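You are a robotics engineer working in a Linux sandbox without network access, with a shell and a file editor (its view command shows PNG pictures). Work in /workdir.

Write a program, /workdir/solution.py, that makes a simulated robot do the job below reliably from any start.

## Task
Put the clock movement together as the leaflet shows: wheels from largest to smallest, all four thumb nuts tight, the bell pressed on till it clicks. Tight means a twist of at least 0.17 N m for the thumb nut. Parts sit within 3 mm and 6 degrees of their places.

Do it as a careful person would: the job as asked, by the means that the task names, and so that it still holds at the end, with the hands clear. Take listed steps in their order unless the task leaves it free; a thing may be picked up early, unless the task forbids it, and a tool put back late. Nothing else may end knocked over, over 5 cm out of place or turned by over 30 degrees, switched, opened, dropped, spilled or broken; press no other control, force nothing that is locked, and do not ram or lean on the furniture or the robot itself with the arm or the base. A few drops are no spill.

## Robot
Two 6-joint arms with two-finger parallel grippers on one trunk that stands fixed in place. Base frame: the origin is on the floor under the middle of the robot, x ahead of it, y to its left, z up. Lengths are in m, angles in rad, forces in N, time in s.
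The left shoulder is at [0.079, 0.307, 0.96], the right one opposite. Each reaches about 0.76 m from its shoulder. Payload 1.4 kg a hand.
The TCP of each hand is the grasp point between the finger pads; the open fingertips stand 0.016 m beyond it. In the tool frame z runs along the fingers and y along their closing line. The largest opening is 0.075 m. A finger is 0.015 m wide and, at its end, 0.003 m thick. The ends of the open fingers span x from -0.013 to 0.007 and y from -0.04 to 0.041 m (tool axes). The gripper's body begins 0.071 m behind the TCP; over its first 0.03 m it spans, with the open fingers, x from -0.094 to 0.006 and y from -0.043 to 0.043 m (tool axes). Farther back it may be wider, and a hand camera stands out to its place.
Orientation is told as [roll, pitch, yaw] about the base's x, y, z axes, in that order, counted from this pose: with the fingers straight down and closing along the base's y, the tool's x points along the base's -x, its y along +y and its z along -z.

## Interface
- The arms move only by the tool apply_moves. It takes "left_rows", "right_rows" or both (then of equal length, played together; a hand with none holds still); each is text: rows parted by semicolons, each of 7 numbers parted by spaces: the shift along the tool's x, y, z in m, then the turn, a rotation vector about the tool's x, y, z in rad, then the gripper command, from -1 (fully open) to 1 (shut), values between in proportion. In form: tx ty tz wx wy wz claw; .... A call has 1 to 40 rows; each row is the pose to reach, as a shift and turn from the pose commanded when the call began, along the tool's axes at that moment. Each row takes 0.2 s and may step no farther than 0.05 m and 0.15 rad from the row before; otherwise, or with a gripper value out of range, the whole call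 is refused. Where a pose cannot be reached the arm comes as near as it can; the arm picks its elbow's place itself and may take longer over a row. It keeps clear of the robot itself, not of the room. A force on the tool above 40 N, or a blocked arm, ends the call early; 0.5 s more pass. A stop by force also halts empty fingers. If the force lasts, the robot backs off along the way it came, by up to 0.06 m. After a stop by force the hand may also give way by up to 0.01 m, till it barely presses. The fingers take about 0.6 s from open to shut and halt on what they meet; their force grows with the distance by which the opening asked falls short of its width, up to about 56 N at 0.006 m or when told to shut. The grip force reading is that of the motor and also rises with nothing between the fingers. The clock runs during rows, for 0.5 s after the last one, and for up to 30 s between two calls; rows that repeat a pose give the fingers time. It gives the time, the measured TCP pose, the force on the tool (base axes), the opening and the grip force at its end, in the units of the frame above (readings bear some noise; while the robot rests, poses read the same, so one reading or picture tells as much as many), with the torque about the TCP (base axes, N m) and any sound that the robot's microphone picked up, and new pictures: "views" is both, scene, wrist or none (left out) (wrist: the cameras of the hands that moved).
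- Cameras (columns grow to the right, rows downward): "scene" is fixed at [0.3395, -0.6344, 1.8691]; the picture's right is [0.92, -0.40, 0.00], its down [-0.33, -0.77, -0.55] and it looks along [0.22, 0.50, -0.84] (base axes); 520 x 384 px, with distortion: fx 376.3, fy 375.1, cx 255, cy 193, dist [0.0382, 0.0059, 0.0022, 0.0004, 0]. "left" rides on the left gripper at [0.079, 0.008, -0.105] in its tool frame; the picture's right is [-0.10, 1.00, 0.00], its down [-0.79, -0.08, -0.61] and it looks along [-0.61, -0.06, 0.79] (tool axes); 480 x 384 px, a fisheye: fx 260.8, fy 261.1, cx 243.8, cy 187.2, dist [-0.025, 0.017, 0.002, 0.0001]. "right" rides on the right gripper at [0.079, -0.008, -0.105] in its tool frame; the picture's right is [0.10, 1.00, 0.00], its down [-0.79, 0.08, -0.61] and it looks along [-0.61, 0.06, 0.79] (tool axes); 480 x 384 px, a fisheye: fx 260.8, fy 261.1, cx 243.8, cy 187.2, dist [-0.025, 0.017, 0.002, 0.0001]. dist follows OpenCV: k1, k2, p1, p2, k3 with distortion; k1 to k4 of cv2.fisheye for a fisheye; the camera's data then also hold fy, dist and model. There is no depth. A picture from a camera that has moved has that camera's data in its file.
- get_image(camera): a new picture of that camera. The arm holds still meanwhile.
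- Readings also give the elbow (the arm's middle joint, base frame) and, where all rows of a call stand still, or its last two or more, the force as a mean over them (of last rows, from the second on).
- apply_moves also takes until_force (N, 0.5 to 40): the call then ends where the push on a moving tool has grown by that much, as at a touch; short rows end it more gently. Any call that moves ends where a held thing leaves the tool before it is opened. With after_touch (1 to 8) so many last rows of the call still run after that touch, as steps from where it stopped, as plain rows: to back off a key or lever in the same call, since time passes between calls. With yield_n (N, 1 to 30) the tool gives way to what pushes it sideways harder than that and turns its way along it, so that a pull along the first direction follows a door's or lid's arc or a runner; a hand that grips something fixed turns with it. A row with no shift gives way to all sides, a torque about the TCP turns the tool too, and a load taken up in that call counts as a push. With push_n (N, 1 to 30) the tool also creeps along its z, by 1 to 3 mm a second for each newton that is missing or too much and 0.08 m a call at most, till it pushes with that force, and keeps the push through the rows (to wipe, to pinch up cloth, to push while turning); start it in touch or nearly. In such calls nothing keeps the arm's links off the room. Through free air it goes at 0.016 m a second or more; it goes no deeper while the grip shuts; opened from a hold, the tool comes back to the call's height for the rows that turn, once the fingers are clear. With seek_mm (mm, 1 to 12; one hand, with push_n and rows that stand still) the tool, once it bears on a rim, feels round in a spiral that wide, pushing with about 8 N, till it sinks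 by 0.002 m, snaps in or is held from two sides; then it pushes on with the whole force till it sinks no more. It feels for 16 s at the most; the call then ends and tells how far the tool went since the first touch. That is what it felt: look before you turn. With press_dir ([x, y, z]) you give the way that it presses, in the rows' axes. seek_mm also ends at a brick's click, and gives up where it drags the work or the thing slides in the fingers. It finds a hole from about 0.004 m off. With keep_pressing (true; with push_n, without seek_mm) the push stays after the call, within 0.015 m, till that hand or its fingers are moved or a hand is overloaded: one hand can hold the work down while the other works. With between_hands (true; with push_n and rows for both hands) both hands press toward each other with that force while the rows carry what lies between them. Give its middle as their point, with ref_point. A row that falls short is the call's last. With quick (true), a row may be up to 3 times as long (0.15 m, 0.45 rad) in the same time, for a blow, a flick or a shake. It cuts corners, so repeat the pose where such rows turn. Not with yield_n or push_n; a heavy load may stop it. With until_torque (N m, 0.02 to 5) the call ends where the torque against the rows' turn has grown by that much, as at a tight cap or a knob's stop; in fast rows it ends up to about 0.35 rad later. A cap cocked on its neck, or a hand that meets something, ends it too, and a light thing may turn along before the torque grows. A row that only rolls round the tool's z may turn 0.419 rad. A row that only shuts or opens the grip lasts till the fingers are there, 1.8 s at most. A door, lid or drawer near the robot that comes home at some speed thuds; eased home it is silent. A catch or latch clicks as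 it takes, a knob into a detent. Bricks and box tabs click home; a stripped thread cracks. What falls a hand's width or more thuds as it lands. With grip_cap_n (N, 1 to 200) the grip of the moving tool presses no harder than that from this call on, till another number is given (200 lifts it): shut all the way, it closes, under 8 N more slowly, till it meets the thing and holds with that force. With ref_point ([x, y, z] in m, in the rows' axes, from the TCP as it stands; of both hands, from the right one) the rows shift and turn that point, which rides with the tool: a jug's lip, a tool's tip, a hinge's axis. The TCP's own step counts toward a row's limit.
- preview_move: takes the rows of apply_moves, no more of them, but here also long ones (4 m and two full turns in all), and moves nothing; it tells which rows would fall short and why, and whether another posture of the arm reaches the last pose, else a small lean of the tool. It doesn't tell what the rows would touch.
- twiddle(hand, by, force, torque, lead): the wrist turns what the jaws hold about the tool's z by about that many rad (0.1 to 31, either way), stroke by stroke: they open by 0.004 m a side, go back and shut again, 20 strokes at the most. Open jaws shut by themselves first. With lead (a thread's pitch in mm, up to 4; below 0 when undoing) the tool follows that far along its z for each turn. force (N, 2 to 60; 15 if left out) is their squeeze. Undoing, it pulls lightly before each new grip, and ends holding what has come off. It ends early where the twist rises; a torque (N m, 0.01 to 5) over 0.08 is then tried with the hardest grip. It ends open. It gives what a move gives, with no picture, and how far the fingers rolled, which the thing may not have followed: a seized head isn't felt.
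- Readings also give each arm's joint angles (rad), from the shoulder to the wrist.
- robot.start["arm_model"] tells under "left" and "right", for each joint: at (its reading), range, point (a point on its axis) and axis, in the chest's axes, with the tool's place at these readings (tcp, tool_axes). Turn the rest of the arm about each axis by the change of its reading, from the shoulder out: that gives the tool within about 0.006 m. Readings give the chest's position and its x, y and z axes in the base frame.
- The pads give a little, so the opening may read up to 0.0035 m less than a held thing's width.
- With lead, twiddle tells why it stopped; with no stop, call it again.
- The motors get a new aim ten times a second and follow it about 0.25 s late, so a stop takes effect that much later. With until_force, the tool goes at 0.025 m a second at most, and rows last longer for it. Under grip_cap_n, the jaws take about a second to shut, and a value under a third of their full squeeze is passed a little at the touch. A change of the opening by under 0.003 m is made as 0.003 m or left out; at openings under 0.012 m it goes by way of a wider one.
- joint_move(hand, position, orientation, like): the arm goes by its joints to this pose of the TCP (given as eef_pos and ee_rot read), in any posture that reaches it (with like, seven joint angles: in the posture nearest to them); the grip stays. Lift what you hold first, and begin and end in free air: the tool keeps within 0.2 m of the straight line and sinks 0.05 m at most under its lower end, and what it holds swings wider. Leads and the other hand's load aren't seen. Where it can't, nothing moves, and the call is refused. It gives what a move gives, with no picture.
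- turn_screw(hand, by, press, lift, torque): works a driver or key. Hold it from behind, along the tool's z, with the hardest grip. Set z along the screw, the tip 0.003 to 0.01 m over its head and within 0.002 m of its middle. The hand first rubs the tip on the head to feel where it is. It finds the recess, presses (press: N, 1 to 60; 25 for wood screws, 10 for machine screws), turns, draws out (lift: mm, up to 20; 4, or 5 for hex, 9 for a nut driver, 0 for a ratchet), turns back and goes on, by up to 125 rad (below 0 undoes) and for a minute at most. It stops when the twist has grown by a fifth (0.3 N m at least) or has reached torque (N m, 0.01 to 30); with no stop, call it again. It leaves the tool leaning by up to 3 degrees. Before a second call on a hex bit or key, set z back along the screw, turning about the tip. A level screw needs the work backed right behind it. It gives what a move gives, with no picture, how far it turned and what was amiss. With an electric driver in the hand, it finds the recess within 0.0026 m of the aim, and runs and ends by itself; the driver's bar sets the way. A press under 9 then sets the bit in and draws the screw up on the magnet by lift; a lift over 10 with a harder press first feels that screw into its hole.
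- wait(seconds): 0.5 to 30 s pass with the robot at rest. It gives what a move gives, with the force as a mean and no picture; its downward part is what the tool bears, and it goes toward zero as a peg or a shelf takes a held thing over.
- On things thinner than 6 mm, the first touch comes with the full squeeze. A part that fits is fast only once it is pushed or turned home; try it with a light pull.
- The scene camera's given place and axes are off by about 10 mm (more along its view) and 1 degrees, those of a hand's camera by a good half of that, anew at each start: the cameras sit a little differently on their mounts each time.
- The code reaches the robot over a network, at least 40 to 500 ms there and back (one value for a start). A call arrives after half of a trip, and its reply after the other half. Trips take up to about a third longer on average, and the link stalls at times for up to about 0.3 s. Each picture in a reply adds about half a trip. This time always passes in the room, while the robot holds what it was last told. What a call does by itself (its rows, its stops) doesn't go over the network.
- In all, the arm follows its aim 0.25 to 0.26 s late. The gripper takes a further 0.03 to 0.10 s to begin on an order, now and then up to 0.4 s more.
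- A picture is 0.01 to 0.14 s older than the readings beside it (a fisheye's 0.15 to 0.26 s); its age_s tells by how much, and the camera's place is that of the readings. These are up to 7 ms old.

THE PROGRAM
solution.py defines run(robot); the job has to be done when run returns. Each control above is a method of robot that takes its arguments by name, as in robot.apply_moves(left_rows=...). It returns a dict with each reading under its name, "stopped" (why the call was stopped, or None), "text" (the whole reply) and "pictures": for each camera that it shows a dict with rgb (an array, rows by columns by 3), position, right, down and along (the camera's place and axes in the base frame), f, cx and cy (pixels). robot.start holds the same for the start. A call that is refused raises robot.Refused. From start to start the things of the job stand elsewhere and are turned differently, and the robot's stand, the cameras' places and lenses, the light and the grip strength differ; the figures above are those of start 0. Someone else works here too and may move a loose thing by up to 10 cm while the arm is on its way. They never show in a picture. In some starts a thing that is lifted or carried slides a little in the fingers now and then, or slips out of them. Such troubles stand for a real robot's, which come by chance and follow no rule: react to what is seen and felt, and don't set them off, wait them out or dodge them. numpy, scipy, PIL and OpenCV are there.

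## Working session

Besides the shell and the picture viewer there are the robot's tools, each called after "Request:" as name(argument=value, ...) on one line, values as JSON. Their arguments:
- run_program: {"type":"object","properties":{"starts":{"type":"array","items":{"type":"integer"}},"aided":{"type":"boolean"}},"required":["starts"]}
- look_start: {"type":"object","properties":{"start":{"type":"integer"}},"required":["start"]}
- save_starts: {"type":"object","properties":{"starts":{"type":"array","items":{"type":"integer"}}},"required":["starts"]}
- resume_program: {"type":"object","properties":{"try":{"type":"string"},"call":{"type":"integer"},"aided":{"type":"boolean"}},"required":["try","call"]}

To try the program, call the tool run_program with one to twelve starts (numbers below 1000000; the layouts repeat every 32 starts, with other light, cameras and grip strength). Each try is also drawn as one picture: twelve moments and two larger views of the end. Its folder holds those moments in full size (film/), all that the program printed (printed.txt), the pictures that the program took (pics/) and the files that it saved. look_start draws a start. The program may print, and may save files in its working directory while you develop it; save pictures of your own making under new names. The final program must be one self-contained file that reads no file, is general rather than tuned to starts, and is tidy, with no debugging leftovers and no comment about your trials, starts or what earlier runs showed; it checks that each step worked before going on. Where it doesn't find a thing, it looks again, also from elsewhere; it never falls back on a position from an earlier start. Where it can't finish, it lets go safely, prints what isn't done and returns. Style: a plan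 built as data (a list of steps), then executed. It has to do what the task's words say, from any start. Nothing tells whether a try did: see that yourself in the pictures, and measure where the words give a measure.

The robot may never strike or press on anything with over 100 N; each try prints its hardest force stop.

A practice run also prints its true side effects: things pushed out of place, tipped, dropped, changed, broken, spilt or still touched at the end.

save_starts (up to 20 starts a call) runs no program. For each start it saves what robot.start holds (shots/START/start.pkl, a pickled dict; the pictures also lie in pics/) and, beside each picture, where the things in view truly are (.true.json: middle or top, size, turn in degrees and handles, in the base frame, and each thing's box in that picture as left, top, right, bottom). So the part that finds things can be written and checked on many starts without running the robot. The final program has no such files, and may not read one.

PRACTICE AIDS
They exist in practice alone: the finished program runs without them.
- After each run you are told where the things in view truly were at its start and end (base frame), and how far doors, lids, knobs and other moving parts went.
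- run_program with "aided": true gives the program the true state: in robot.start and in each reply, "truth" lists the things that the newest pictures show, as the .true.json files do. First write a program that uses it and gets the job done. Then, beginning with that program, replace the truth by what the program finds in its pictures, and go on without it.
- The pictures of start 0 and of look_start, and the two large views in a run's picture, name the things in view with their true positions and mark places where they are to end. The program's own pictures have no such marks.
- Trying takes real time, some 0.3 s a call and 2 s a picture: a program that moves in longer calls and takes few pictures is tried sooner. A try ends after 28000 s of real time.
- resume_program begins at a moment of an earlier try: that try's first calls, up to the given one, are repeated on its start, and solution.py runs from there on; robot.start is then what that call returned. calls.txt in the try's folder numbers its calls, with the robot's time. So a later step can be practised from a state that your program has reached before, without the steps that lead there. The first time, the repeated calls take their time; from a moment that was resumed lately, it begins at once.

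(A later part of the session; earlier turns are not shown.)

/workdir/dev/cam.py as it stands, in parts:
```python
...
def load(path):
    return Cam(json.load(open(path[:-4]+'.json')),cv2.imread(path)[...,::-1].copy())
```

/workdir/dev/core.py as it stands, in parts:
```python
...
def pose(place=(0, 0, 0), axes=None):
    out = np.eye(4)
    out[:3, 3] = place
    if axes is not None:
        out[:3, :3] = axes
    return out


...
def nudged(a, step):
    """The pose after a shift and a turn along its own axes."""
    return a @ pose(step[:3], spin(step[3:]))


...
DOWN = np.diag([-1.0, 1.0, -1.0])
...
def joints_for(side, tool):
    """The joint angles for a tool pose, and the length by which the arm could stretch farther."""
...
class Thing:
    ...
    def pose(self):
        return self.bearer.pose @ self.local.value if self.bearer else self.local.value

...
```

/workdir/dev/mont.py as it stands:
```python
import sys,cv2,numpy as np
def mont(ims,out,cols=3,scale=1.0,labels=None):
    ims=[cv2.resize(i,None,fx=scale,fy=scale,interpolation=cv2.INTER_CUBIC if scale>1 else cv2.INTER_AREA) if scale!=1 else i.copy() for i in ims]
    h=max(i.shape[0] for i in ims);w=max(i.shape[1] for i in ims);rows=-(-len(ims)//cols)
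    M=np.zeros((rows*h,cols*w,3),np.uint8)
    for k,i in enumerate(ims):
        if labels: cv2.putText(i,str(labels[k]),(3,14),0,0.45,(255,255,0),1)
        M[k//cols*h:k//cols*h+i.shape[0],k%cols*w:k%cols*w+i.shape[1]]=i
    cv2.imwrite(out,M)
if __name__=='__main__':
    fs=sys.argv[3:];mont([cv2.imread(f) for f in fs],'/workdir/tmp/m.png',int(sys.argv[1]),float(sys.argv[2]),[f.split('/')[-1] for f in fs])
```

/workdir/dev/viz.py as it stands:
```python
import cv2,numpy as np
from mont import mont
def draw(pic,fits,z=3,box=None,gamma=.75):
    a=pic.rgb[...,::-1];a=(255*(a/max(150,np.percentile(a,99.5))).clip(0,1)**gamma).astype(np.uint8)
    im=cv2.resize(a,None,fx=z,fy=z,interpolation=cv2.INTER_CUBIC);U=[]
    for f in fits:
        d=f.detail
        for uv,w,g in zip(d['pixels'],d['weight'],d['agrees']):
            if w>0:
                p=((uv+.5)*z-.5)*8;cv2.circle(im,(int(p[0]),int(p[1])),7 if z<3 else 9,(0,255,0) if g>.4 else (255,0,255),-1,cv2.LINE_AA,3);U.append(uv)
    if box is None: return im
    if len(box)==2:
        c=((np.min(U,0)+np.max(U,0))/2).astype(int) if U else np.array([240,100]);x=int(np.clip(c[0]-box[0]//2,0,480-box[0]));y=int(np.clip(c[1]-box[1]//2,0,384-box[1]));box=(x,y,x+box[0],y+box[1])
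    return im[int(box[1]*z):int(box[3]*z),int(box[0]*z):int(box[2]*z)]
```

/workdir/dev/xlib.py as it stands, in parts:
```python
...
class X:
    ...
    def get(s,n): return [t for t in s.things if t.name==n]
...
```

```bash
cd /workdir; cat runs/010_start12/log.txt | grep -v "^  look" | grep -v "^settle" | cut -c1-230 | head -70; ls runs/010_start12/pics | head -8
```

```text
offsets [-0.34  1.62 -2.76  3.02 -0.99  2.92]
===== spring barrel 12.0
down 12 err [ 0.99 -0.56 -0.38] [ 0.01 -0.33  0.21] F [1.3, 0.3, 0.2] M [-0.02, 0.03, 0.01] open 0.0351 0.0  
grip 13 err [ 0.56 -0.63 -0.35] [-0.33 -0.18  0.32] F [1.0, -0.3, 0.3] M [-0.02, -0.06, 0.02] open 0.0127 49.8  
[([0.433, 0.351, 0.788], -105.0, 1, [0.768, 0.808])]
in hand [ 0.47  0.65 11.55] [-0.21  0.01 -0.98]
lift 14 err [0. 0. 0.] [0. 0. 0.] F [0.5, 0.5, -2.7] M [0.0, -0.02, 0.05] open 0.0127 49.6  
in hand [ 0.64 -0.36 11.41] [-0.21 -0.   -0.98] est [429.29 352.76 825.96] [([0.427, 0.35, 0.825], -105.0, 2, [0.805, 0.846])]
TRIAL spring [0. 0.] [ 1.32 -0.67 12.21] [ 1.04 -1.26  3.76] [ 0.53  0.37 -3.41] r 1.6 IN  [0.5, -0.5, -0.8] (0, [0.817, 0.857]) [-0.85 -0.24]
TRIAL spring [0.67 0.22] [-0.72  0.19 14.63] [6.11 0.54 7.83] [4.81 0.5  4.83] r 6.1 out [0.2, 0.5, 5.8] (1, [0.825, 0.865]) [-1.21  0.18]
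TRIAL spring [0.04 1.2 ] [-0.66  1.43 13.99] [4.42 0.49 6.13] [5.13 0.52 4.79] r 4.4 out [1.7, -0.4, 6.0] (1, [0.824, 0.866]) [-1.08  0.47]
TRIAL spring [1.53 0.48] [ 1.6  -0.16 15.2 ] [5.82 0.08 5.19] [5.85 0.15 4.6 ] r 5.8 out [0.9, -0.9, 6.8] (1, [0.824, 0.866]) [-1.19  0.61]
TRIAL spring [-1.7   1.05] [-0.06  0.03 12.43] [ 0.42 -0.08 -1.56] [ 1.03  0.08 -4.23] r 0.4 IN  [0.2, -1.2, -1.3] (2, [0.815, 0.857]) [-0.85  0.54]
TRIAL spring [-2.47 -0.36] [-2.97  0.04 14.23] [-0.01 -0.07  4.7 ] [ 0.53  0.05 -2.98] r 0.1 out [0.3, 0.4, -0.3] (2, [0.817, 0.859]) [-1.03  0.68]
TRIAL spring [ 2.69 -1.32] [ 2.98 -3.1  18.35] [ 5.34 -3.6   4.73] [ 5.4  -3.65  4.65] r 6.4 out [-1.3, -0.7, 7.0] (2, [0.824, 0.866]) [-0.79  0.54]
TRIAL spring [-3.49 -0.2 ] [-5.79 -0.67  8.85] [ 0.63 -0.48  1.54] [ 0.4  -0.06 -5.01] r 0.8 IN  [0.6, 1.0, -0.9] (2, [0.815, 0.857]) [-1.05  0.63]
TRIAL spring [0. 0.] [-0.19 -0.39 15.85] [ 4.05 -0.45  5.81] [ 3.74 -0.44  4.85] r 4.1 out [0.2, -0.4, 6.0] (2, [0.824, 0.866]) [-0.72  0.46]
TRIAL spring [0.49 0.5 ] [-0.57 -0.36 12.98] [5.47 0.44 6.72] [4.82 0.61 4.49] r 5.5 out [-1.1, 1.0, 5.9] (2, [0.824, 0.866]) [-0.89  0.67]
TRIAL spring [ 0.72 -0.96] [ 1.96 -0.55 15.03] [ 3.55 -0.24  5.23] [ 3.32 -0.14  4.68] r 3.6 out [0.3, -0.1, 7.0] (2, [0.824, 0.866]) [-0.86  0.49]
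TRIAL spring [-1.04 -1.22] [-1.28 -1.94 14.3 ] [ 1.64 -2.    4.19] [ 0.89 -0.15 -5.66] r 2.6 IN  [0.7, -0.4, -0.9] (1, [0.814, 0.856]) [-0.71  0.1 ]
TRIAL spring [-1.81  0.86] [-2.83 -0.02 11.52] [ 2.04 -1.04  6.12] [ 1.07  0.38 -2.95] r 2.3 out [0.0, 0.3, 0.3] (2, [0.817, 0.859]) [-0.86  0.57]
TRIAL spring [ 1.91 -1.62] [ 2.72 -1.94 17.95] [ 4.85 -0.61  4.81] [ 4.91 -0.53  4.58] r 4.9 out [0.9, -0.8, 7.8] (2, [0.824, 0.866]) [-0.91  0.75]
TRIAL spring [-2.46  1.72] [-4.67  0.06 11.01] [ 1.68 -1.3   5.64] [ 0.73  0.49 -3.01] r 2.1 IN  [-1.0, -0.9, -0.6] (2, [0.816, 0.858]) [-0.63  0.58]
TRIAL spring [-3.31 -1.15] [-3.58 -1.03 12.66] [ 1.28 -0.11  5.98] [ 1.08  0.02 -1.77] r 1.3 out [-0.5, -0.4, -0.4] (2, [0.818, 0.86]) [-0.76  0.57]
seated 82 err [ 0.43 -0.89  1.98] [-0.14 -0.67 -0.23] F [-0.1, -0.1, 1.2] M [0.08, -0.01, 0.02] open 0.0127 50.1  
SEAT [([0.408, 0.052, 0.811], -150.0, 1, [0.79, 0.832])] [([0.405, 0.088, 0.803], 90.0, 0, [0.76, 0.847])]
===== small wheel 12.0
down 87 err [-0.46  0.11 -0.22] [-0.03  0.03 -0.05] F [0.0, 0.1, 0.2] M [-0.04, -0.02, -0.01] open 0.0346 0.2  
grip 88 err [-0.31  0.12  0.57] [ 0.15  0.24 -0.  ] F [0.0, 0.6, -0.1] M [0.04, 0.0, 0.02] open 0.0124 49.5  
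[([0.385, 0.223, 0.788], -113.0, 1, [0.768, 0.808])]
in hand [-0.25  0.06 12.63] [-0.2  -0.   -0.98]
lift 89 err [0. 0. 0.] [0. 0. 0.] F [-0.2, 0.3, -2.4] M [-0.02, -0.05, -0.01] open 0.0124 50.2  
in hand [ 0.26 -0.39 11.54] [-0.19  0.02 -0.98] est [379.18 224.27 833.43] [([0.381, 0.224, 0.831], -113.0, 1, [0.811, 0.851])]
TRIAL small  [0. 0.] [ 1.83 -0.76 17.38] [ 2.67 -0.98  0.86] [ 2.12 -0.51 -9.06] r 2.8 IN  [-0.3, -1.0, -0.2] (2, [0.811, 0.852]) [-0.42  0.19]
TRIAL small  [-0.69  0.09] [-2.49 -0.8  10.82] [ 2.72 -1.    4.07] [ 2.48 -0.83 -5.75] r 2.9 IN  [0.2, -0.3, 0.8] (2, [0.814, 0.855]) [-0.76  0.58]
TRIAL small  [-0.22  1.18] [-0.51  1.34 14.38] [3.23 1.84 5.18] [4.07 1.52 5.69] r 3.7 out [0.4, -0.3, 8.2] (2, [0.825, 0.866]) [-1.22  0.72]
TRIAL small  [-0.84  1.36] [-1.5  1.7 14.6] [3.16 1.71 6.  ] [3.1  1.64 6.26] r 3.6 out [-0.1, 0.6, 10.2] (2, [0.825, 0.866]) [-1.14  0.91]
TRIAL small  [ 0.92 -1.78] [ 1.45 -1.42 15.05] [ 2.27 -2.23  5.01] [ 2.66 -2.71  4.59] r 3.2 out [-1.8, 0.8, 9.0] (2, [0.824, 0.866]) [-0.92  0.89]
TRIAL small  [-1.54  1.97] [-0.89  2.2  13.42] [ 0.71 -0.96  5.81] [0.27 0.88 6.36] r 1.2 out [1.1, -0.7, 10.5] (2, [0.824, 0.866]) [-0.45  0.52]
TRIAL small  [-2.78 -1.12] [-3.46 -1.98 12.04] [-1.06 -1.61  2.75] [-1.13 -1.65 -5.93] r 1.9 IN  [-0.8, -0.4, 1.1] (3, [0.812, 0.854]) [-0.59  0.26]
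TRIAL small  [3.29 1.2 ] [ 4.35  1.29 16.96] [7.31 1.03 0.9 ] [ 7.28  1.28 -7.44] r 7.4 IN  [-0.4, -0.9, 0.8] (3, [0.811, 0.853]) [-0.89  0.38]
TRIAL small  [0. 0.] [-0.33 -0.26 10.19] [-0.48 -3.73  1.54] [-0.45 -3.84 -5.75] r 3.8 IN  [-0.9, 1.8, 2.3] (5, [0.811, 0.855]) [-0.97  1.69]
TRIAL small  [ 0.22 -0.67] [-1.2  -1.38 14.37] [ 4.72 -2.34  7.21] [ 4.86 -2.14  7.52] r 5.3 out [-0.7, -0.2, 9.2] (6, [0.823, 0.867]) [-1.77  1.15]
TRIAL small  [-0.89 -0.8 ] [-0.92 -1.33 15.41] [ 3.32 -1.1   7.96] [ 3.36 -1.12  8.12] r 3.5 out [-2.2, 0.7, 7.7] (7, [0.823, 0.867]) [-1.5  0.8]
TRIAL small  [-0.96  1.28] [-0.38  2.49 15.31] [5.61 1.9  2.65] [ 5.44  2.06 -7.17] r 5.9 IN  [-0.4, -0.3, 0.6] (7, [0.808, 0.852]) [-1.09  0.35]
TRIAL small  [0.17 1.99] [ 0.77  1.31 11.82] [0.25 2.24 8.5 ] [0.29 2.6  8.53] r 2.3 out [0.9, -0.1, 9.8] (7, [0.823, 0.868]) [-0.58  0.57]
TRIAL small  [2.4 0.7] [ 3.94  1.19 17.42] [6.6  0.46 2.04] [ 6.23  1.26 -7.31] r 6.6 IN  [0.5, 0.5, 0.8] (7, [0.807, 0.852]) [-0.96  0.37]
TRIAL small  [-2.52 -1.63] [-4.26 -0.78 10.71] [-0.76 -1.95  8.75] [-0.71 -2.19  8.81] r 2.1 out [0.6, -1.3, 11.9] (8, [0.823, 0.868]) [-1.13  0.15]
TRIAL small  [1.26 3.27] [ 0.57  1.73 15.53] [5.43 2.09 2.37] [ 5.55  1.69 -7.19] r 5.8 IN  [1.6, -0.3, -0.6] (7, [0.807, 0.851]) [-0.77  0.75]
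seated 160 err [ 4.65 -2.15 14.27] [-0.22 -1.32  0.11] F [1.5, -2.0, 11.4] M [0.09, 0.14, 0.03] open 0.0119 50.4  
SEAT [([0.426, 0.124, 0.803], -118.0, 74, [0.784, 0.822])] [([0.405, 0.088, 0.803], 90.0, 0, [0.76, 0.847])]
===== blued pillar 12.0
down 165 err [-0.07  0.55 -0.54] [ 0.25 -0.09 -0.07] F [-0.1, -0.8, 0.2] M [0.0, 0.05, 0.03] open 0.0348 0.1  
grip 166 err [-0.28  0.47 -0.39] [ 0.12 -0.16 -0.06] F [-0.9, 0.8, 1.1] M [0.0, 0.03, -0.01] open 0.0146 50.3  
[([0.389, 0.429, 0.789], -111.0, 0, [0.768, 0.81])]
in hand [-0.11 -0.55 11.63] [-0.21 -0.   -0.98]
lift 167 err [0. 0. 0.] [0. 0. 0.] F [0.2, 0.2, -1.9] M [0.03, -0.03, 0.03] open 0.0146 50.2  
in hand [2.41 0.73 7.41] [-0.19  0.01 -0.98] est [384.55 433.32 834.89] [([0.387, 0.428, 0.83], -111.0, 1, [0.809, 0.851])]
TRIAL blued  [0. 0.] [-1.7  -0.6  12.25] [ 2.39 -1.99  1.34] [3.43 0.72 0.96] r 3.1 out [0.1, 0.0, 9.3] (4, [0.847, 0.89]) [-0.8   0.57]
TRIAL blued  [ 0.41 -0.57] [ 0.11 -0.42 14.05] [ 3.31 -0.5   1.94] [4.78 2.98 5.4 ] r 3.3 out [-0.1, -1.1, 7.9] (4, [0.847, 0.89]) [-0.93  0.1 ]
TRIAL blued  [-0.47 -1.11] [ 0.63 -0.66 15.42] [2.11 0.87 1.4 ] [ 1.92  0.98 -9.9 ] r 2.3 IN  [-0.5, 0.7, 0.3] (3, [0.832, 0.875]) [-0.61 -0.01]
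TRIAL blued  [ 1.6 -0.1] [ 1.49 -0.98 13.23] [ 4.97 -2.17  6.02] [ 5.5  -2.28  5.8 ] r 5.4 out [-0.7, 0.3, 12.2] (4, [0.847, 0.89]) [-1.04  0.38]
TRIAL blued  [1.51 1.31] [ 0.94  1.74 13.72] [4.01 3.13 5.65] [4.59 3.33 5.4 ] r 5.1 out [0.8, 0.1, 11.8] (4, [0.847, 0.89]) [-0.92  0.3 ]
TRIAL blued  [-2.   -1.49] [-1.95 -1.26 13.39] [ 0.56 -2.15  5.18] [ 0.47 -2.23  5.44] r 2.2 out [-0.7, -0.4, 10.7] (4, [0.846, 0.889]) [-1.24  0.86]
TRIAL blued  [-2.94 -0.61] [-3.35 -1.58 14.88] [-0.28 -1.25  5.74] [ 0.08 -1.33  5.66] r 1.3 out [-1.6, 0.8, 11.4] (3, [0.846, 0.889]) [-0.33  0.54]
TRIAL blued  [2.3  2.64] [ 1.72  2.41 14.77] [4.82 3.02 6.07] [5.85 2.47 5.93] r 5.7 out [0.1, 0.6, 12.2] (2, [0.847, 0.889]) [-0.84  0.06]
TRIAL blued  [0. 0.] [ 0.23  1.08 12.1 ] [3.16 1.7  2.37] [ 1.31 -0.21 -6.13] r 3.6 IN  [0.0, 0.0, 0.4] (2, [0.835, 0.877]) [1.32 0.36]
TRIAL blued  [ 0.63 -0.31] [-0.49 -0.83 15.38] [ 3.52 -1.82  6.37] [ 3.95 -2.03  6.23] r 4.0 out [-1.2, -0.3, 12.6] (4, [0.847, 0.89]) [-0.87  0.54]
TRIAL blued  [-0.6  -1.04] [ 0.15 -1.04 13.64] [ 1.66 -0.08  1.26] [ 2.04 -0.31 -7.54] r 1.7 IN  [0.3, -0.2, 0.7] (4, [0.833, 0.876]) [-1.08 -0.22]
TRIAL blued  [-0.8   1.38] [-0.92  0.87 13.89] [1.54 1.69 3.55] [ 1.82  0.31 -8.01] r 2.3 IN  [0.4, -0.8, 1.1] (3, [0.832, 0.875]) [-0.8   0.15]
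000_left.json
000_left.png
000_right.json
000_right.png
000_scene.json
000_scene.png
003_scene.json
003_scene.png
```

View /workdir/start0/pics/000_scene.png

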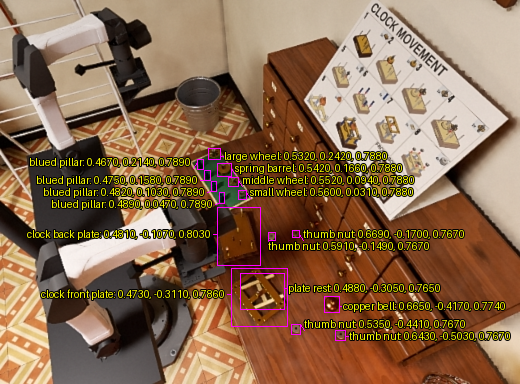

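```bash
cd /workdir/dev; cat u1.py; cat > v1.py <<'E'
import pickle,sys,cv2,numpy as np
from mont import mont
run=sys.argv[1];L=pickle.load(open(f'../runs/{run}/log.pkl','rb'));F=pickle.load(open(f'../runs/{run}/fits.pkl','rb'))
z=float(sys.argv[2]);box=list(map(int,sys.argv[3].split(',')));cols=int(sys.argv[4]);ims=[];lb=[]
for a in sys.argv[5:]:
    raw=a.endswith('r');i=int(a.rstrip('r'));o=L[i][2];d=[v for k,v in o['pictures'].items() if k!='scene'][0]
    im=np.asarray(d['rgb'],np.float32)[...,::-1];im=(255*(im/max(120,np.percentile(im[box[1]:box[3],box[0]:box[2]],99.5))).clip(0,1)**.75).astype(np.uint8);im=cv2.resize(im,None,fx=z,fy=z,interpolation=cv2.INTER_CUBIC)
    if not raw:
      for dd in F.get(i,[]):
        for uv,w,g in zip(dd['pixels'],dd['weight'],dd['agrees']):
            if w>0:
                p=((uv+.5)*z-.5)*8;cv2.circle(im,(int(p[0]),int(p[1])),9,(0,255,0) if g>.4 else (255,0,255),-1,cv2.LINE_AA,3)
    ims.append(im[int(box[1]*z):int(box[3]*z),int(box[0]*z):int(box[2]*z)]);lb.append(a)
mont(ims,'../tmp/m.png',cols,1,lb)
E
grep -n "look" ../runs/010_start12/log.txt | cut -c1-150 | sed -n '8,16p;45,52p;84,92p'
```

```text
import pickle,time
from core import *
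from viz import *
np.set_printoptions(precision=1,suppress=True,linewidth=150)
def campose(d):
    u,_,v=np.linalg.svd(np.array([d['right'],d['down'],d['along']]).T);return pose(d['position'],u@v)
def readpose(rep,h): return pose(rep[h+'_eef_pos'],Rotation.from_euler('xyz',rep[h+'_ee_rot']).as_matrix()@DOWN)
if __name__=='__main__':
  ims=[];L=[];M=[]
  for i in range(32):
    s=pickle.load(open(f'../shots/{i}/start.pkl','rb'))
    for h in SHOULDER:
        d=s['pictures'][h];p=Picture(d);mount=inverse(readpose(s,h))@campose(d);E=inverse(mount)
        A=np.eye(6);A[:3,:3]=mount[:3,:3];C=A@np.diag(np.r_[np.array([3.5,3.5,9])*MM,[.5*DEG]*3]**2)@A.T
        t=time.time();f=p.fit(fingers(s[h+'_opening']),E,C);st=step_between(E,f.pose);v=mount[:3,:3].T@st[:3]/MM
        M.append(np.r_[v,st[3:]/DEG,f.score])
        ims.append((f.score,draw(p,[f],1.5,(60,130,420,290)),f'{i} {h} {f.score:.2f}'))
  M=np.array(M);print(time.time()-t,M.mean(0),M.std(0),np.sort(M[:,-1]).round(2).tolist())
  ims.sort(key=lambda x:x[0]);mont([x[1] for x in ims[:9]],'../tmp/m.png',3,1,[x[2] for x in ims[:9]])
18:  look 11 tt:0.86 sb :0.66 mw :0.64 lww:0.84 bpp:0.62 bpp:0.67 sww:0.68 bpp:0.67 play [ 0.91  0.19 -0.79]
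20:  look 12 tt:0.84 sb :0.68 mw :0.68 lww:0.82 bpp:0.60 bpp:0.65 bpp:0.71 sww:0.51 play [ 0.64  0.01 -0.6 ]
24:  look 13 tt:0.88 sb :0.68 lww:0.77 mw :0.66 bpp:0.60 bpp:0.61 bpp:0.68 sww:0.59 play [ 0.43  0.25 -0.44]
26:  look 14 tt:0.85 sb :0.66 sww:0.70 lww:0.82 mw :0.71 bpp:0.58 bpp:0.69 bpp:0.71 play [0.04 0.2  0.52]
29:  look 15 cpf:0.63 cpb:0.67 sb :0.50 tnn:0.57 play [0.07 0.14 0.08]
31:  look 17 cpf:0.65 cpb:0.67 sb :0.47 tnn:0.47 play [ 0.13 -0.39  0.04]
32:  look 18 cpb:0.63 cpf:0.67 sb :0.47 tnn:0.45 play [ 0.28 -0.04  0.17]
35:  look 21 cpf:0.72 cpb:0.65 sb :0.48 tnn:0.52 play [-0.04 -0.04  0.02]
36:  look 22 cpf:0.69 cpb:0.65 sb :0.51 tnn:0.47 play [-0.19  0.04 -0.45]
99:  look 85 cpb:0.66 tt:0.81 sww:0.61 mw :0.69 bpp:0.49 sb :0.52 bpp:0.70 bpp:0.56 lww:0.46 play [1.15 0.38 1.89]
101:  look 86 cpb:0.65 tt:0.87 sww:0.56 mw :0.65 sb :0.41 bpp:0.68 bpp:0.60 lww:0.37 play [1.21 0.75 1.31]
103:  look 87 cpb:0.63 tt:0.89 sww:0.59 mw :0.69 sb :0.39 bpp:0.71 bpp:0.63 play [1.02 0.79 0.97]
107:  look 88 cpb:0.64 tt:0.88 sww:0.65 mw :0.61 bpp:0.67 sb :0.41 bpp:0.60 play [0.96 0.57 0.83]
109:  look 89 cpb:0.71 tt:0.89 sww:0.62 mw :0.75 lww:0.72 bpp:0.65 sb :0.41 bpp:0.74 bpp:0.65 play [0.31 0.49 0.51]
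112:  look 90 cpb:0.69 tt:0.58 sww:0.63 mw :0.66 sb :0.42 play [0.16 0.67 1.38]
114:  look 92 cpf:0.65 cpb:0.60 tt:0.60 sww:0.61 mw :0.67 sb :0.45 play [-0.52 -0.2   1.04]
115:  look 93 cpf:0.67 cpb:0.61 tt:0.56 sww:0.63 mw :0.68 sb :0.43 play [-0.07 -0.23  0.89]
185:  look 164 tt:0.92 bpp:0.66 mw :0.67 bpp:0.69 bpp:0.71 lww:0.72 play [ 0.41 -0.35 -0.04]
187:  look 165 tt:0.90 bpp:0.60 bpp:0.65 bpp:0.63 mw :0.72 lww:0.70 play [ 0.51 -0.3  -0.2 ]
191:  look 166 tt:0.89 bpp:0.61 bpp:0.67 bpp:0.67 mw :0.69 play [ 0.36 -0.3  -0.  ]
193:  look 167 tt:0.92 bpp:0.59 mw :0.71 bpp:0.81 bpp:0.70 bpp:0.58 lww:0.57 play [-0.08 -0.35  0.12]
196:  look 168 cpb:0.63 tt:0.88 bpp:0.73 mw :0.66 sb :0.30 sww:0.24 play [ 0.85  0.76 -0.92]
198:  look 170 cpb:0.67 tt:0.76 bpp:0.63 mw :0.71 sb :0.43 sww:0.44 play [ 1.18 -0.59 -0.53]
199:  look 171 cpb:0.57 tt:0.91 bpp:0.60 mw :0.70 sb :0.40 sww:0.35 play [ 0.6   0.79 -0.95]
202:  look 174 cpb:0.60 tt:0.82 bpp:0.65 mw :0.70 sb :0.43 play [ 0.85  0.1  -0.38]
203:  look 175 cpb:0.67 tt:0.92 bpp:0.59 mw :0.72 sb :0.30 sww:0.28 play [-0.13 -0.12 -0.36]
```

```bash
cd /workdir/dev; python3 v1.py 010_start12 3 130,60,360,290 3 17 21r 21 92r 92 170
```

```text
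(no output)
```

View /workdir/tmp/m.png

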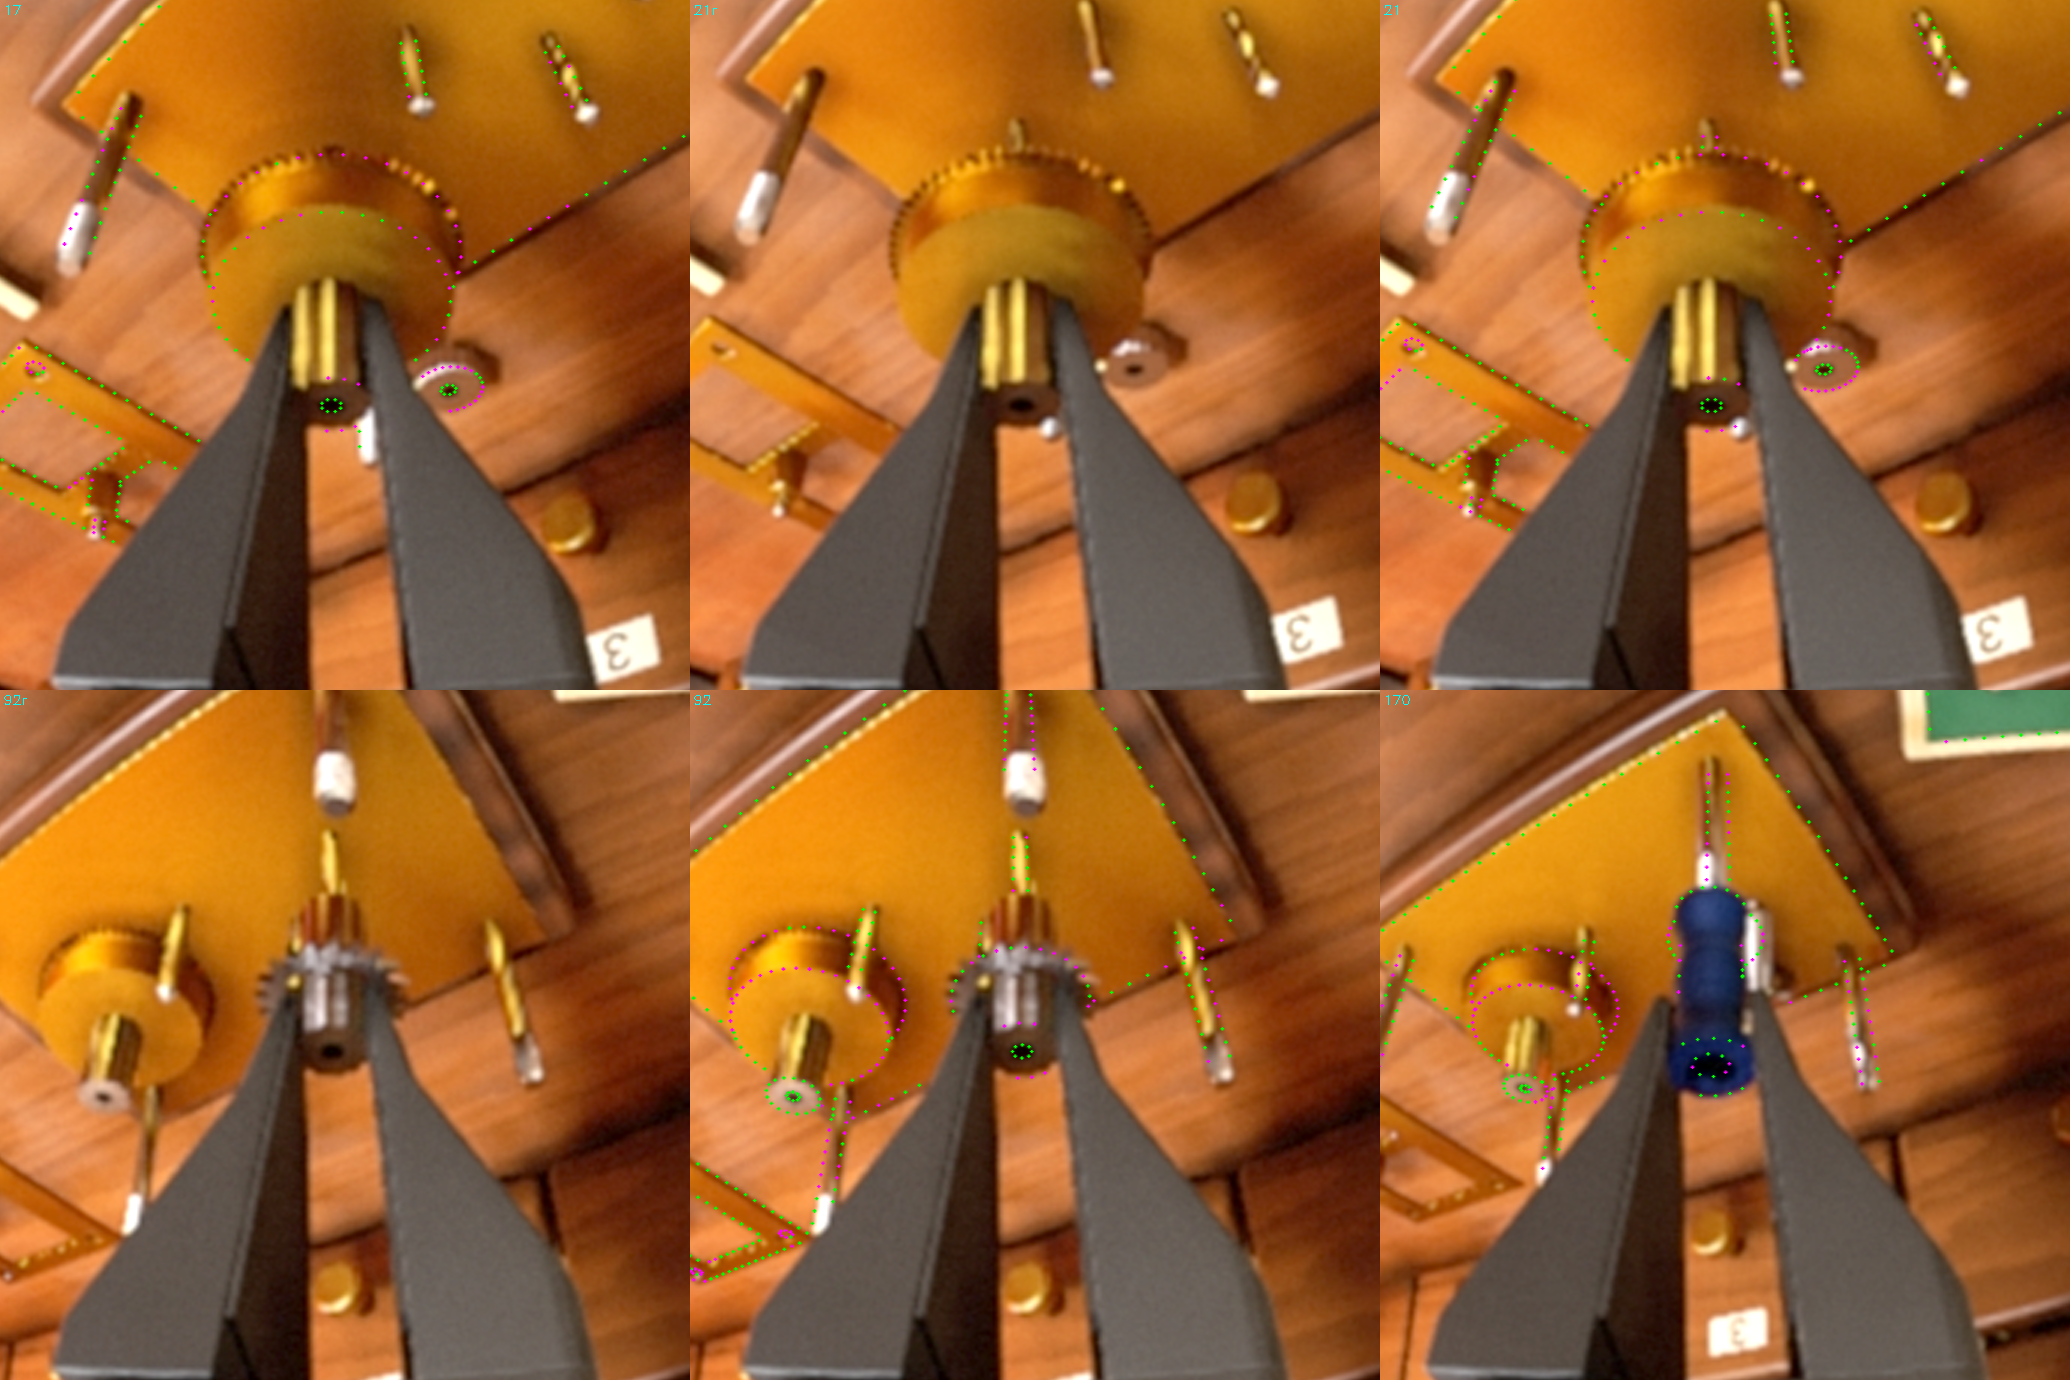

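```bash
cd /workdir/dev; cat > f1.py <<'E'
import pickle,sys
from core import *
np.set_printoptions(precision=2,suppress=True,linewidth=200)
def readpose(rep,h): return pose(rep[h+'_eef_pos'],Rotation.from_euler('xyz',rep[h+'_ee_rot']).as_matrix()@DOWN)
def chain(run,h='left'):
    L=pickle.load(open(f'../runs/{run}/log.pkl','rb'));aim=readpose(L[0][2],h);out=[]
    for i,(n,k,o) in enumerate(L):
        if n=='joint_move' and k['hand']==h:
            aim=pose(k['position'],Rotation.from_euler('xyz',k['orientation']).as_matrix()@DOWN);out.append((i,None,joints_for(h,aim)[0],joints_for(h,readpose(o,h))[0],o))
        if n=='apply_moves' and k.get(h+'_rows'):
            rows=np.array([[float(v) for v in r.split()] for r in k[h+'_rows'].split(';')]);A=[aim]+[nudged(aim,r[:6]) for r in rows];aim=A[-1]
            Q=np.array([joints_for(h,a)[0] for a in A]);out.append((i,Q,Q[-1],joints_for(h,readpose(o,h))[0],o))
            if o['stopped']: aim=readpose(o,h)
    return out
if __name__=='__main__':
    prev=None
    for i,Q,c,q,o in chain(sys.argv[1])[int(sys.argv[2]):int(sys.argv[3])]:
        print(i,0 if Q is None else len(Q)-1,'dcmd',(Q[-1]-Q[0])*1000 if Q is not None else '','lag',((c-q)*1000).round(1),'Fz',o['left_contact_force'][2],(o['stopped'] or '')[:20])
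E
python3 f1.py 010_start12 0 45 | sed 's/\. / /g; s/  */ /g'
```

```text
1 0 dcmd lag [ 5.4 -10.5 8.5 -1.3 13.7 5.3] Fz 0.7 
4 17 dcmd [-555.27 228.71 -97.98 -205.45 -6.13 -61.09] lag [-1.5 -2 1.1 -2.6 0.4 2.3] Fz 0.1 
5 16 dcmd [ -16.51 80.46 88.39 -168.43 100.36 525.61] lag [-0.4 -1.8 -0.2 -3.6 1.8 1 ] Fz -0.4 
6 21 dcmd [ 34.82 3.71 -12.64 7.45 -192.37 -1154.79] lag [-1 -2.8 -1.1 2.6 -1.3 -2.5] Fz -0.4 
7 21 dcmd [-678.04 193.3 -423.88 207.2 93.09 578.18] lag [-1.3 2 -5.2 1.5 1.1 -0.7] Fz -0.5 
8 16 dcmd [-23.61 65.32 53.4 -92.01 102.34 578.78] lag [ 1.2 1.5 -3.9 -2.2 -0.6 2.5] Fz -0.1 
9 21 dcmd [ 25.17 -16.43 16.3 -15.93 -203.79 -1158.41] lag [-0.3 1 -3.9 -0.3 -0.3 0.6] Fz -0.2 
10 22 dcmd [ 703.21 -64.22 356.91 -349.74 124.9 582.67] lag [-2.3 0.3 2.9 -5 -1.3 1.1] Fz -0.7 
11 10 dcmd [ -9.2 65.98 30.63 -91.89 -19.03 -5.25] lag [-3.1 -0.1 0.2 -0.9 -4.2 1.1] Fz -0.7 
12 10 dcmd [ -1.88 18.4 7.65 -24.99 -4.95 -1.46] lag [-0.8 2.8 -1.7 4 -3.9 -0.3] Fz 0.2 
13 6 dcmd [0 0 0 0 0 0.] lag [ 1.3 3.6 -2.4 2.5 2.3 0.9] Fz 0.3 
14 7 dcmd [ -4.88 -92.77 -82.04 170.38 -6.67 -0.17] lag [ -3.4 -22.2 -14.4 8.8 -3.2 -0.7] Fz -2.7 
15 25 dcmd [-764.04 170.04 -360.02 199.15 11.8 2.62] lag [ -1.8 -7 -13.3 4.1 -1.2 2.4] Fz -1.1 
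16 10 dcmd [ 5.78 -19.25 18.35 -26.04 18.24 4.82] lag [ -0.3 -17.3 -3.5 1.5 -1.9 -2 ] Fz -1.5 
17 6 dcmd [ 1.77 8.12 53.29 -64.66 -0.78 -4.21] lag [ 1.5 -10.5 17 -24.1 -0.5 -2.4] Fz 0.3 
18 6 dcmd [ 5.74 15.67 15.59 -27.29 8.17 4.29] lag [ 4.6 4.8 5.6 -19 9.1 2.2] Fz -0.8 
19 7 dcmd [ -0.84 -36.7 -81.39 116.87 2.42 0.1 ] lag [ 1.6 -28.8 -7.8 -0.2 6.7 0.6] Fz -2.8 
20 10 dcmd [ 0.76 7.8 11.7 -19.49 0.17 0.74] lag [ -1 -13.5 -7.2 -0.8 -2.3 -2.2] Fz -2.0 
21 7 dcmd [ 0.06 22.17 40 -64.21 -0.34 0.64] lag [ -1.1 5.7 7.7 -12.7 -3 0 ] Fz -1.2 
22 5 dcmd [ -0.1 5.83 33.37 -42.62 0.66 0.62] lag [ -1.1 10.7 27.2 -41.6 -2.4 0.7] Fz 5.8 
23 7 dcmd [ 2.33 -35.53 -78.4 115.17 10.63 -1.53] lag [ -0.4 -22.8 -8.9 -2.8 6.4 -2 ] Fz -3.4 
24 10 dcmd [ 2.82 3.2 19.12 -22.32 0.64 2.75] lag [ -1.9 -11.8 -9.8 0.3 0 -1.6] Fz -2.1 
25 7 dcmd [ 0.74 21.53 38.47 -59.86 2.54 2.11] lag [ 1.2 3.3 7.1 -12.6 2.5 0.6] Fz -0.5 
26 5 dcmd [ 0.85 10.85 22.5 -34.54 1.64 5.46] lag [ 2.2 11.2 27.7 -40.2 4.3 6.2] Fz 6.0 
27 7 dcmd [ -2.31 -36.66 -78.02 114.78 1.33 -3.02] lag [ 0.1 -21.8 -10 3.6 3 1.7] Fz -3.2 
28 10 dcmd [ -1.12 11.57 5.55 -17.13 -0.25 -1.09] lag [-1.4 -9.9 -8.2 -1.2 1 0.2] Fz -1.0 
29 7 dcmd [ 2.06 21.39 43.4 -62.65 1.38 3.33] lag [ 0.5 7.4 1.8 -7.3 2.1 3.2] Fz -1.0 
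30 6 dcmd [ 1.43 11.94 20.06 -31.37 3.21 3.91] lag [ 1.8 19 18.5 -33 5.4 6.9] Fz 6.8 
31 7 dcmd [ -2.62 -36.02 -78.56 113.89 0.52 -1.69] lag [ -0.9 -13.8 -21.2 10.7 3.6 0.6] Fz -2.3 
32 10 dcmd [ 1.86 -7.46 36.33 -28.87 0.41 1.81] lag [ -1 -19.2 0.7 -0.9 -0.8 -1.5] Fz -2.1 
33 7 dcmd [ 2.07 10.19 50.73 -61.14 -1.5 -0.03] lag [ 1.5 -9.4 -1.4 4.1 -1.8 -1.2] Fz -1.0 
34 6 dcmd [ 1.74 10.72 19.53 -30.63 2 1.57] lag [ 2.2 0.7 6.6 -9.4 1.6 1.3] Fz -1.3 
35 7 dcmd [ -2.22 -36.48 -78.87 115.45 -1.48 -4.17] lag [ 1.1 -23.5 -13.7 3.2 -0.1 -3.6] Fz -2.7 
36 10 dcmd [ -2.75 2.46 20.36 -22.82 -0.61 -2.68] lag [ -2.5 -18.3 0.2 -1.6 1.3 -0.3] Fz -1.1 
37 6 dcmd [ 0.19 20.33 41.79 -62.34 2.4 2.8 ] lag [ 0.7 1.8 2.2 -5.9 3.3 2.3] Fz -0.1 
38 6 dcmd [ -1.73 10.51 24.8 -36.31 1.07 3.04] lag [-1.1 6.1 4.1 -8 3.6 5.3] Fz -0.3 
39 7 dcmd [ -3.81 -36.52 -79.16 115.41 -0.99 -4.14] lag [ -3.8 -23.7 -21.9 10.4 3 0.6] Fz -2.9 
40 10 dcmd [ -1.57 26.26 -17.92 -8.35 -0.35 -1.53] lag [ 0.7 -6.2 -2 -1.9 1.8 -0.2] Fz -1.6 
41 6 dcmd [ 4.73 30.95 40.45 -61.81 1.07 1.66] lag [ 3 6.3 12.8 -18.5 2.1 2 ] Fz 2.9 
42 6 dcmd [ 3.91 11.73 22.01 -32.35 0.24 1.89] lag [ 5.6 18.9 31.1 -46.1 2.1 2.7] Fz 7.0 
43 7 dcmd [ -1.2 -32.44 -84.04 119.16 0.69 -1.74] lag [ 3.2 -8 -14.4 4.9 1.6 -0 ] Fz -2.8 
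44 10 dcmd [ 3.06 -19.46 55.61 -36.15 0.64 2.99] lag [ -0.8 -18.9 -2.2 -3.6 -1.2 -1.9] Fz -1.6 
45 6 dcmd [ 0.24 6.81 41.9 -63.33 -2.8 -0.03] lag [ 3.6 -10.7 10 -7.6 -0.7 -1 ] Fz -1.4 
46 5 dcmd [ -2.64 9.52 22.72 -34.93 -0.35 1.66] lag [ 0.3 -3.2 9.2 -12.1 0.2 0.9] Fz -0.9 
47 7 dcmd [ -2.41 -33.75 -85.34 121.72 0.19 -4.69] lag [ -2 -30 -11.3 4.8 -1.2 -5.4] Fz -3.0 
```

```bash
cd /workdir/dev; for f in e2.py e3.py e4.py e5.py; do echo "## $f"; cut -c1-220 $f; done; cat ../runs/010_start12/calls.txt | head -20 | cut -c1-200
```

```text
## e2.py
def run(robot):
    r=Log(robot)
    try:
      for h,sg in (('right',-1),('left',1)):
        p=np.array([0.48,0.2*sg,0.93]);R=ori(-10*sg,15)
        o=r.joint_move(hand=h,position=list(p),orientation=list(Ro.from_matrix(R@DOWN).as_euler('xyz')))
        print(o['text'])
        q=ik(h,p,R)[0]
        def to(q1,n=2,hold=1):
            nonlocal p,R,q
            p1,R1=fk(h,q1);r.tag=('q',h,np.array(q1))
            o=r.apply_moves(**{h+'_rows':rows_to(p,R,p1,R1,-1,hold=hold)},views='none');p,R,q=p1,R1,np.array(q1)
            qm=ik(h,*pose(o,h))[0]
            print(h,o['time'],'cmd',np.round((q-q0)*1000,1),'lag',np.round((q-qm)*1000,1),o[h+'_contact_force'],o[h+'_ft_torque'])
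        q0=q.copy()
        to(q);r.wait(seconds=3);to(q)
        sgn=np.array([1,-1,1,1,1,1])
        for a in list(np.arange(1,11)*0.005)+list(0.05-np.arange(1,21)*0.005)+list(-0.05+np.arange(1,26)*0.002):
            to(q0+a*sgn)
        for a in [0.1,0.1,-0.1,-0.1,0,0]: to(q0+a*sgn)
    finally: r.save()
## e3.py
def run(robot):
    r=Log(robot);rng=np.random.default_rng(0)
    try:
        h='right';sg=-1
        p=np.array([0.48,0.2*sg,0.93]);R=ori(-10*sg,15);P0,R0=p.copy(),R.copy()
        o=r.joint_move(hand=h,position=list(p),orientation=list(Ro.from_matrix(R@DOWN).as_euler('xyz')))
        def play(poses,label=None):
            nonlocal p,R
            rows=';'.join(' '.join(f'{v:.6f}' for v in [*(R.T@(a-p)),*Ro.from_matrix(R.T@B).as_rotvec(),-1]) for a,B in poses)
            r.tag=(label,poses[-1])
            o=r.apply_moves(**{h+'_rows':rows},views='none');p,R=poses[-1]
            pm,Rm=pose(o,h)
            if label: print(label,o['time'],'err',np.round((pm-p)*1000,1),np.round(Ro.from_matrix(Rm@R.T).as_rotvec()*1000),'lag',np.round((ik(h,p,R)[0]-to6(h,o[h+'_joint angles']))*1000),o[h+'_contact_force'])
        for i in range(6):
            play([(P0+[-.02,.01,.02],R0)]*2);play([(P0,R0)]*2,'ret')
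        for name,amp,n,rep in [('a',25,10,1),('b',40,14,1),('c',25,8,2),('d',15,10,1)]:
            for i in range(8):
                t=P0+rng.uniform(-.005,.005,3);q=ik(h,t,R0)[0]
                A=np.array([.5,1,-1,1,1,1])*amp/1000
                seq=[]
                for k in range(n): seq+=[fk(h,q+A*(1-k/n)*(-1)**k)]*rep
                play([(t,R0)]+seq+[(t,R0)],name)
        for i in range(3):
            play([(P0+[-.02,.01,.02],R0)]*2);play([(P0,R0)]*2,'ret')
    finally: r.save()
## e4.py
def run(robot):
    r=Log(robot);r.label=None;rng=np.random.default_rng(int(r.start['pictures']['scene']['f']*10))
    L,Rr=Arm(r,'left'),Arm(r,'right');T={}
    def upd(o):
        for t in o.get('truth',[]): T[(t['name'],tuple(t['centre']))]=t
    def get(n): return [t for (m,c),t in T.items() if m==n]
    upd(r.start)
    def view(A,p,label,lo=5,hi=33,dy=25,dith=False):
        dyaw=rng.uniform(-dy,dy);t=need_tilt(A.h,p,dyaw,lo)
        if t is None: dyaw=0;t=need_tilt(A.h,p,dyaw,lo)
        if t is None: return
        if t<hi: t=rng.uniform(t,hi)
        R=ori(radial(A.h,p)+dyaw,t)
        if not feasible(A.h,p,R): return
        r.label=label;upd(A.play(A.via(p,R)+(A.dither(p,R) if dith else [(np.array(p),R)]),views='wrist'))
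    def home(A):
        p=np.array([0.3,0.42*SIDE[A.h],0.98]);A.play(A.via(p,ori(20*SIDE[A.h],5)))
    try:
        for A in (L,Rr):
            p=np.array([0.3,0.42*SIDE[A.h],0.98]);R=ori(20*SIDE[A.h],5)
            r.joint_move(hand=A.h,position=list(p),orientation=list(Ro.from_matrix(R@DOWN).as_euler('xyz')));A.p,A.R=p,R
        r.label='home';r.tag=('home',);upd(r.get_image(camera='scene'))
        for A in (L,Rr):
            for y in (0.38,0.2,0.02):
                p=np.array([0.45,y*SIDE[A.h],1.03]);R=ori(radial(A.h,p)*.7,22);r.label='over';upd(A.play(A.jpath(p,R)+[(p,R)],views='wrist'))
            b=get('clock back plate')[0]
            for i in range(5):
                view(A,np.array(b['centre'])*[1,1,0]+[rng.uniform(-.05,.03),rng.uniform(-.05,.05),0.89],'back',lo=10,dith=True)
            names=['spring barrel','large wheel','middle wheel','small wheel','blued pillar'] if A is L else ['clock front plate','clock front plate','thumb nut','copper bell']
            for n in names:
                for t in get(n)[:3]:
                    view(A,np.array([*t['centre'][:2],t['foot_top_z'][1]+0.04]),n,lo=15)
            home(A)
    finally: r.save()
## e5.py
def run(robot):
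    r=Log(robot);r.label=None;rng=np.random.default_rng(int(r.start['pictures']['scene']['f']*10))
    L,Rr=Arm(r,'left'),Arm(r,'right')
    b=[t for t in r.start['truth'] if t['name']=='clock back plate'][0];c=np.array(b['centre'])
    def home(A):
        p=np.array([0.3,0.42*SIDE[A.h],0.98]);A.play(A.via(p,ori(20*SIDE[A.h],5)))
    try:
        for A in (L,Rr):
            p=np.array([0.2,0.5*SIDE[A.h],0.98]);R=ori(50*SIDE[A.h],5)
            r.joint_move(hand=A.h,position=list(p),orientation=list(Ro.from_matrix(R@DOWN).as_euler('xyz')));A.p,A.R=p,R
        for A in (L,Rr):
            r.label='fing'
            p=np.array([0.35,0.6*SIDE[A.h],1.15]);R=ori(55*SIDE[A.h],55);A.play(A.jpath(p,R))
            for g in (-1,-.3,.35,.62,1,-1): A.play([(p,R,g)]*4,views='wrist')
            home(A)
            def at(tilt,dyaw,z=0.885,back=0.0):
                a=np.radians(radial(A.h,c)+dyaw);p=np.array([c[0]-back*np.cos(a),c[1]-back*np.sin(a),z])
                t=need_tilt(A.h,p+[0,0,.012],dyaw,tilt)
                return (p,ori(radial(A.h,p)+dyaw,t+3)) if t is not None else None
            p,R=at(12,0);r.label='back';A.play(A.via(p,R)+[(p,R)],views='wrist');q=ik(A.h,p,R)[0]
            r.label='sweep';sg=np.array([1,-1,1,1,1,1])
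            for a in [.01,.02,.03,.04,.03,.02,.01,0,-.01,-.02,-.03,-.02,-.01,0]:
                A.play([fk(A.h,q+a*sg)]*2,views='wrist')
            r.label='dith'
            for i in range(8):
                t=p+rng.uniform(-.004,.004,3);A.play([(t,R)]+A.dither(t,R),views='wrist')
            r.label='var'
            for tilt,dy in [(0,0),(0,30),(0,-30),(0,70),(0,-70),(20,40),(20,-40),(30,0),(30,20),(38,-15),(12,10),(12,-10)]:
                x=at(tilt,dy,0.9,0.01)
                if x and feasible(A.h,*x): A.play(A.jpath(*x)+A.dither(*x),views='wrist')
            home(A)
    finally: r.save()
1 1.7 s joint_move
2 3.7 s joint_move
3 4.0 s get_image
4 8.5 s apply_moves
5 13.1 s apply_moves
6 18.6 s apply_moves
7 24.1 s apply_moves
8 28.5 s apply_moves
9 33.9 s apply_moves
10 39.6 s apply_moves
11 42.8 s apply_moves
12 46.0 s apply_moves
13 48.6 s apply_moves
14 51.3 s apply_moves
15 57.5 s apply_moves
16 60.9 s apply_moves
17 63.0 s apply_moves
18 65.5 s apply_moves
19 68.1 s apply_moves
20 71.0 s apply_moves
```

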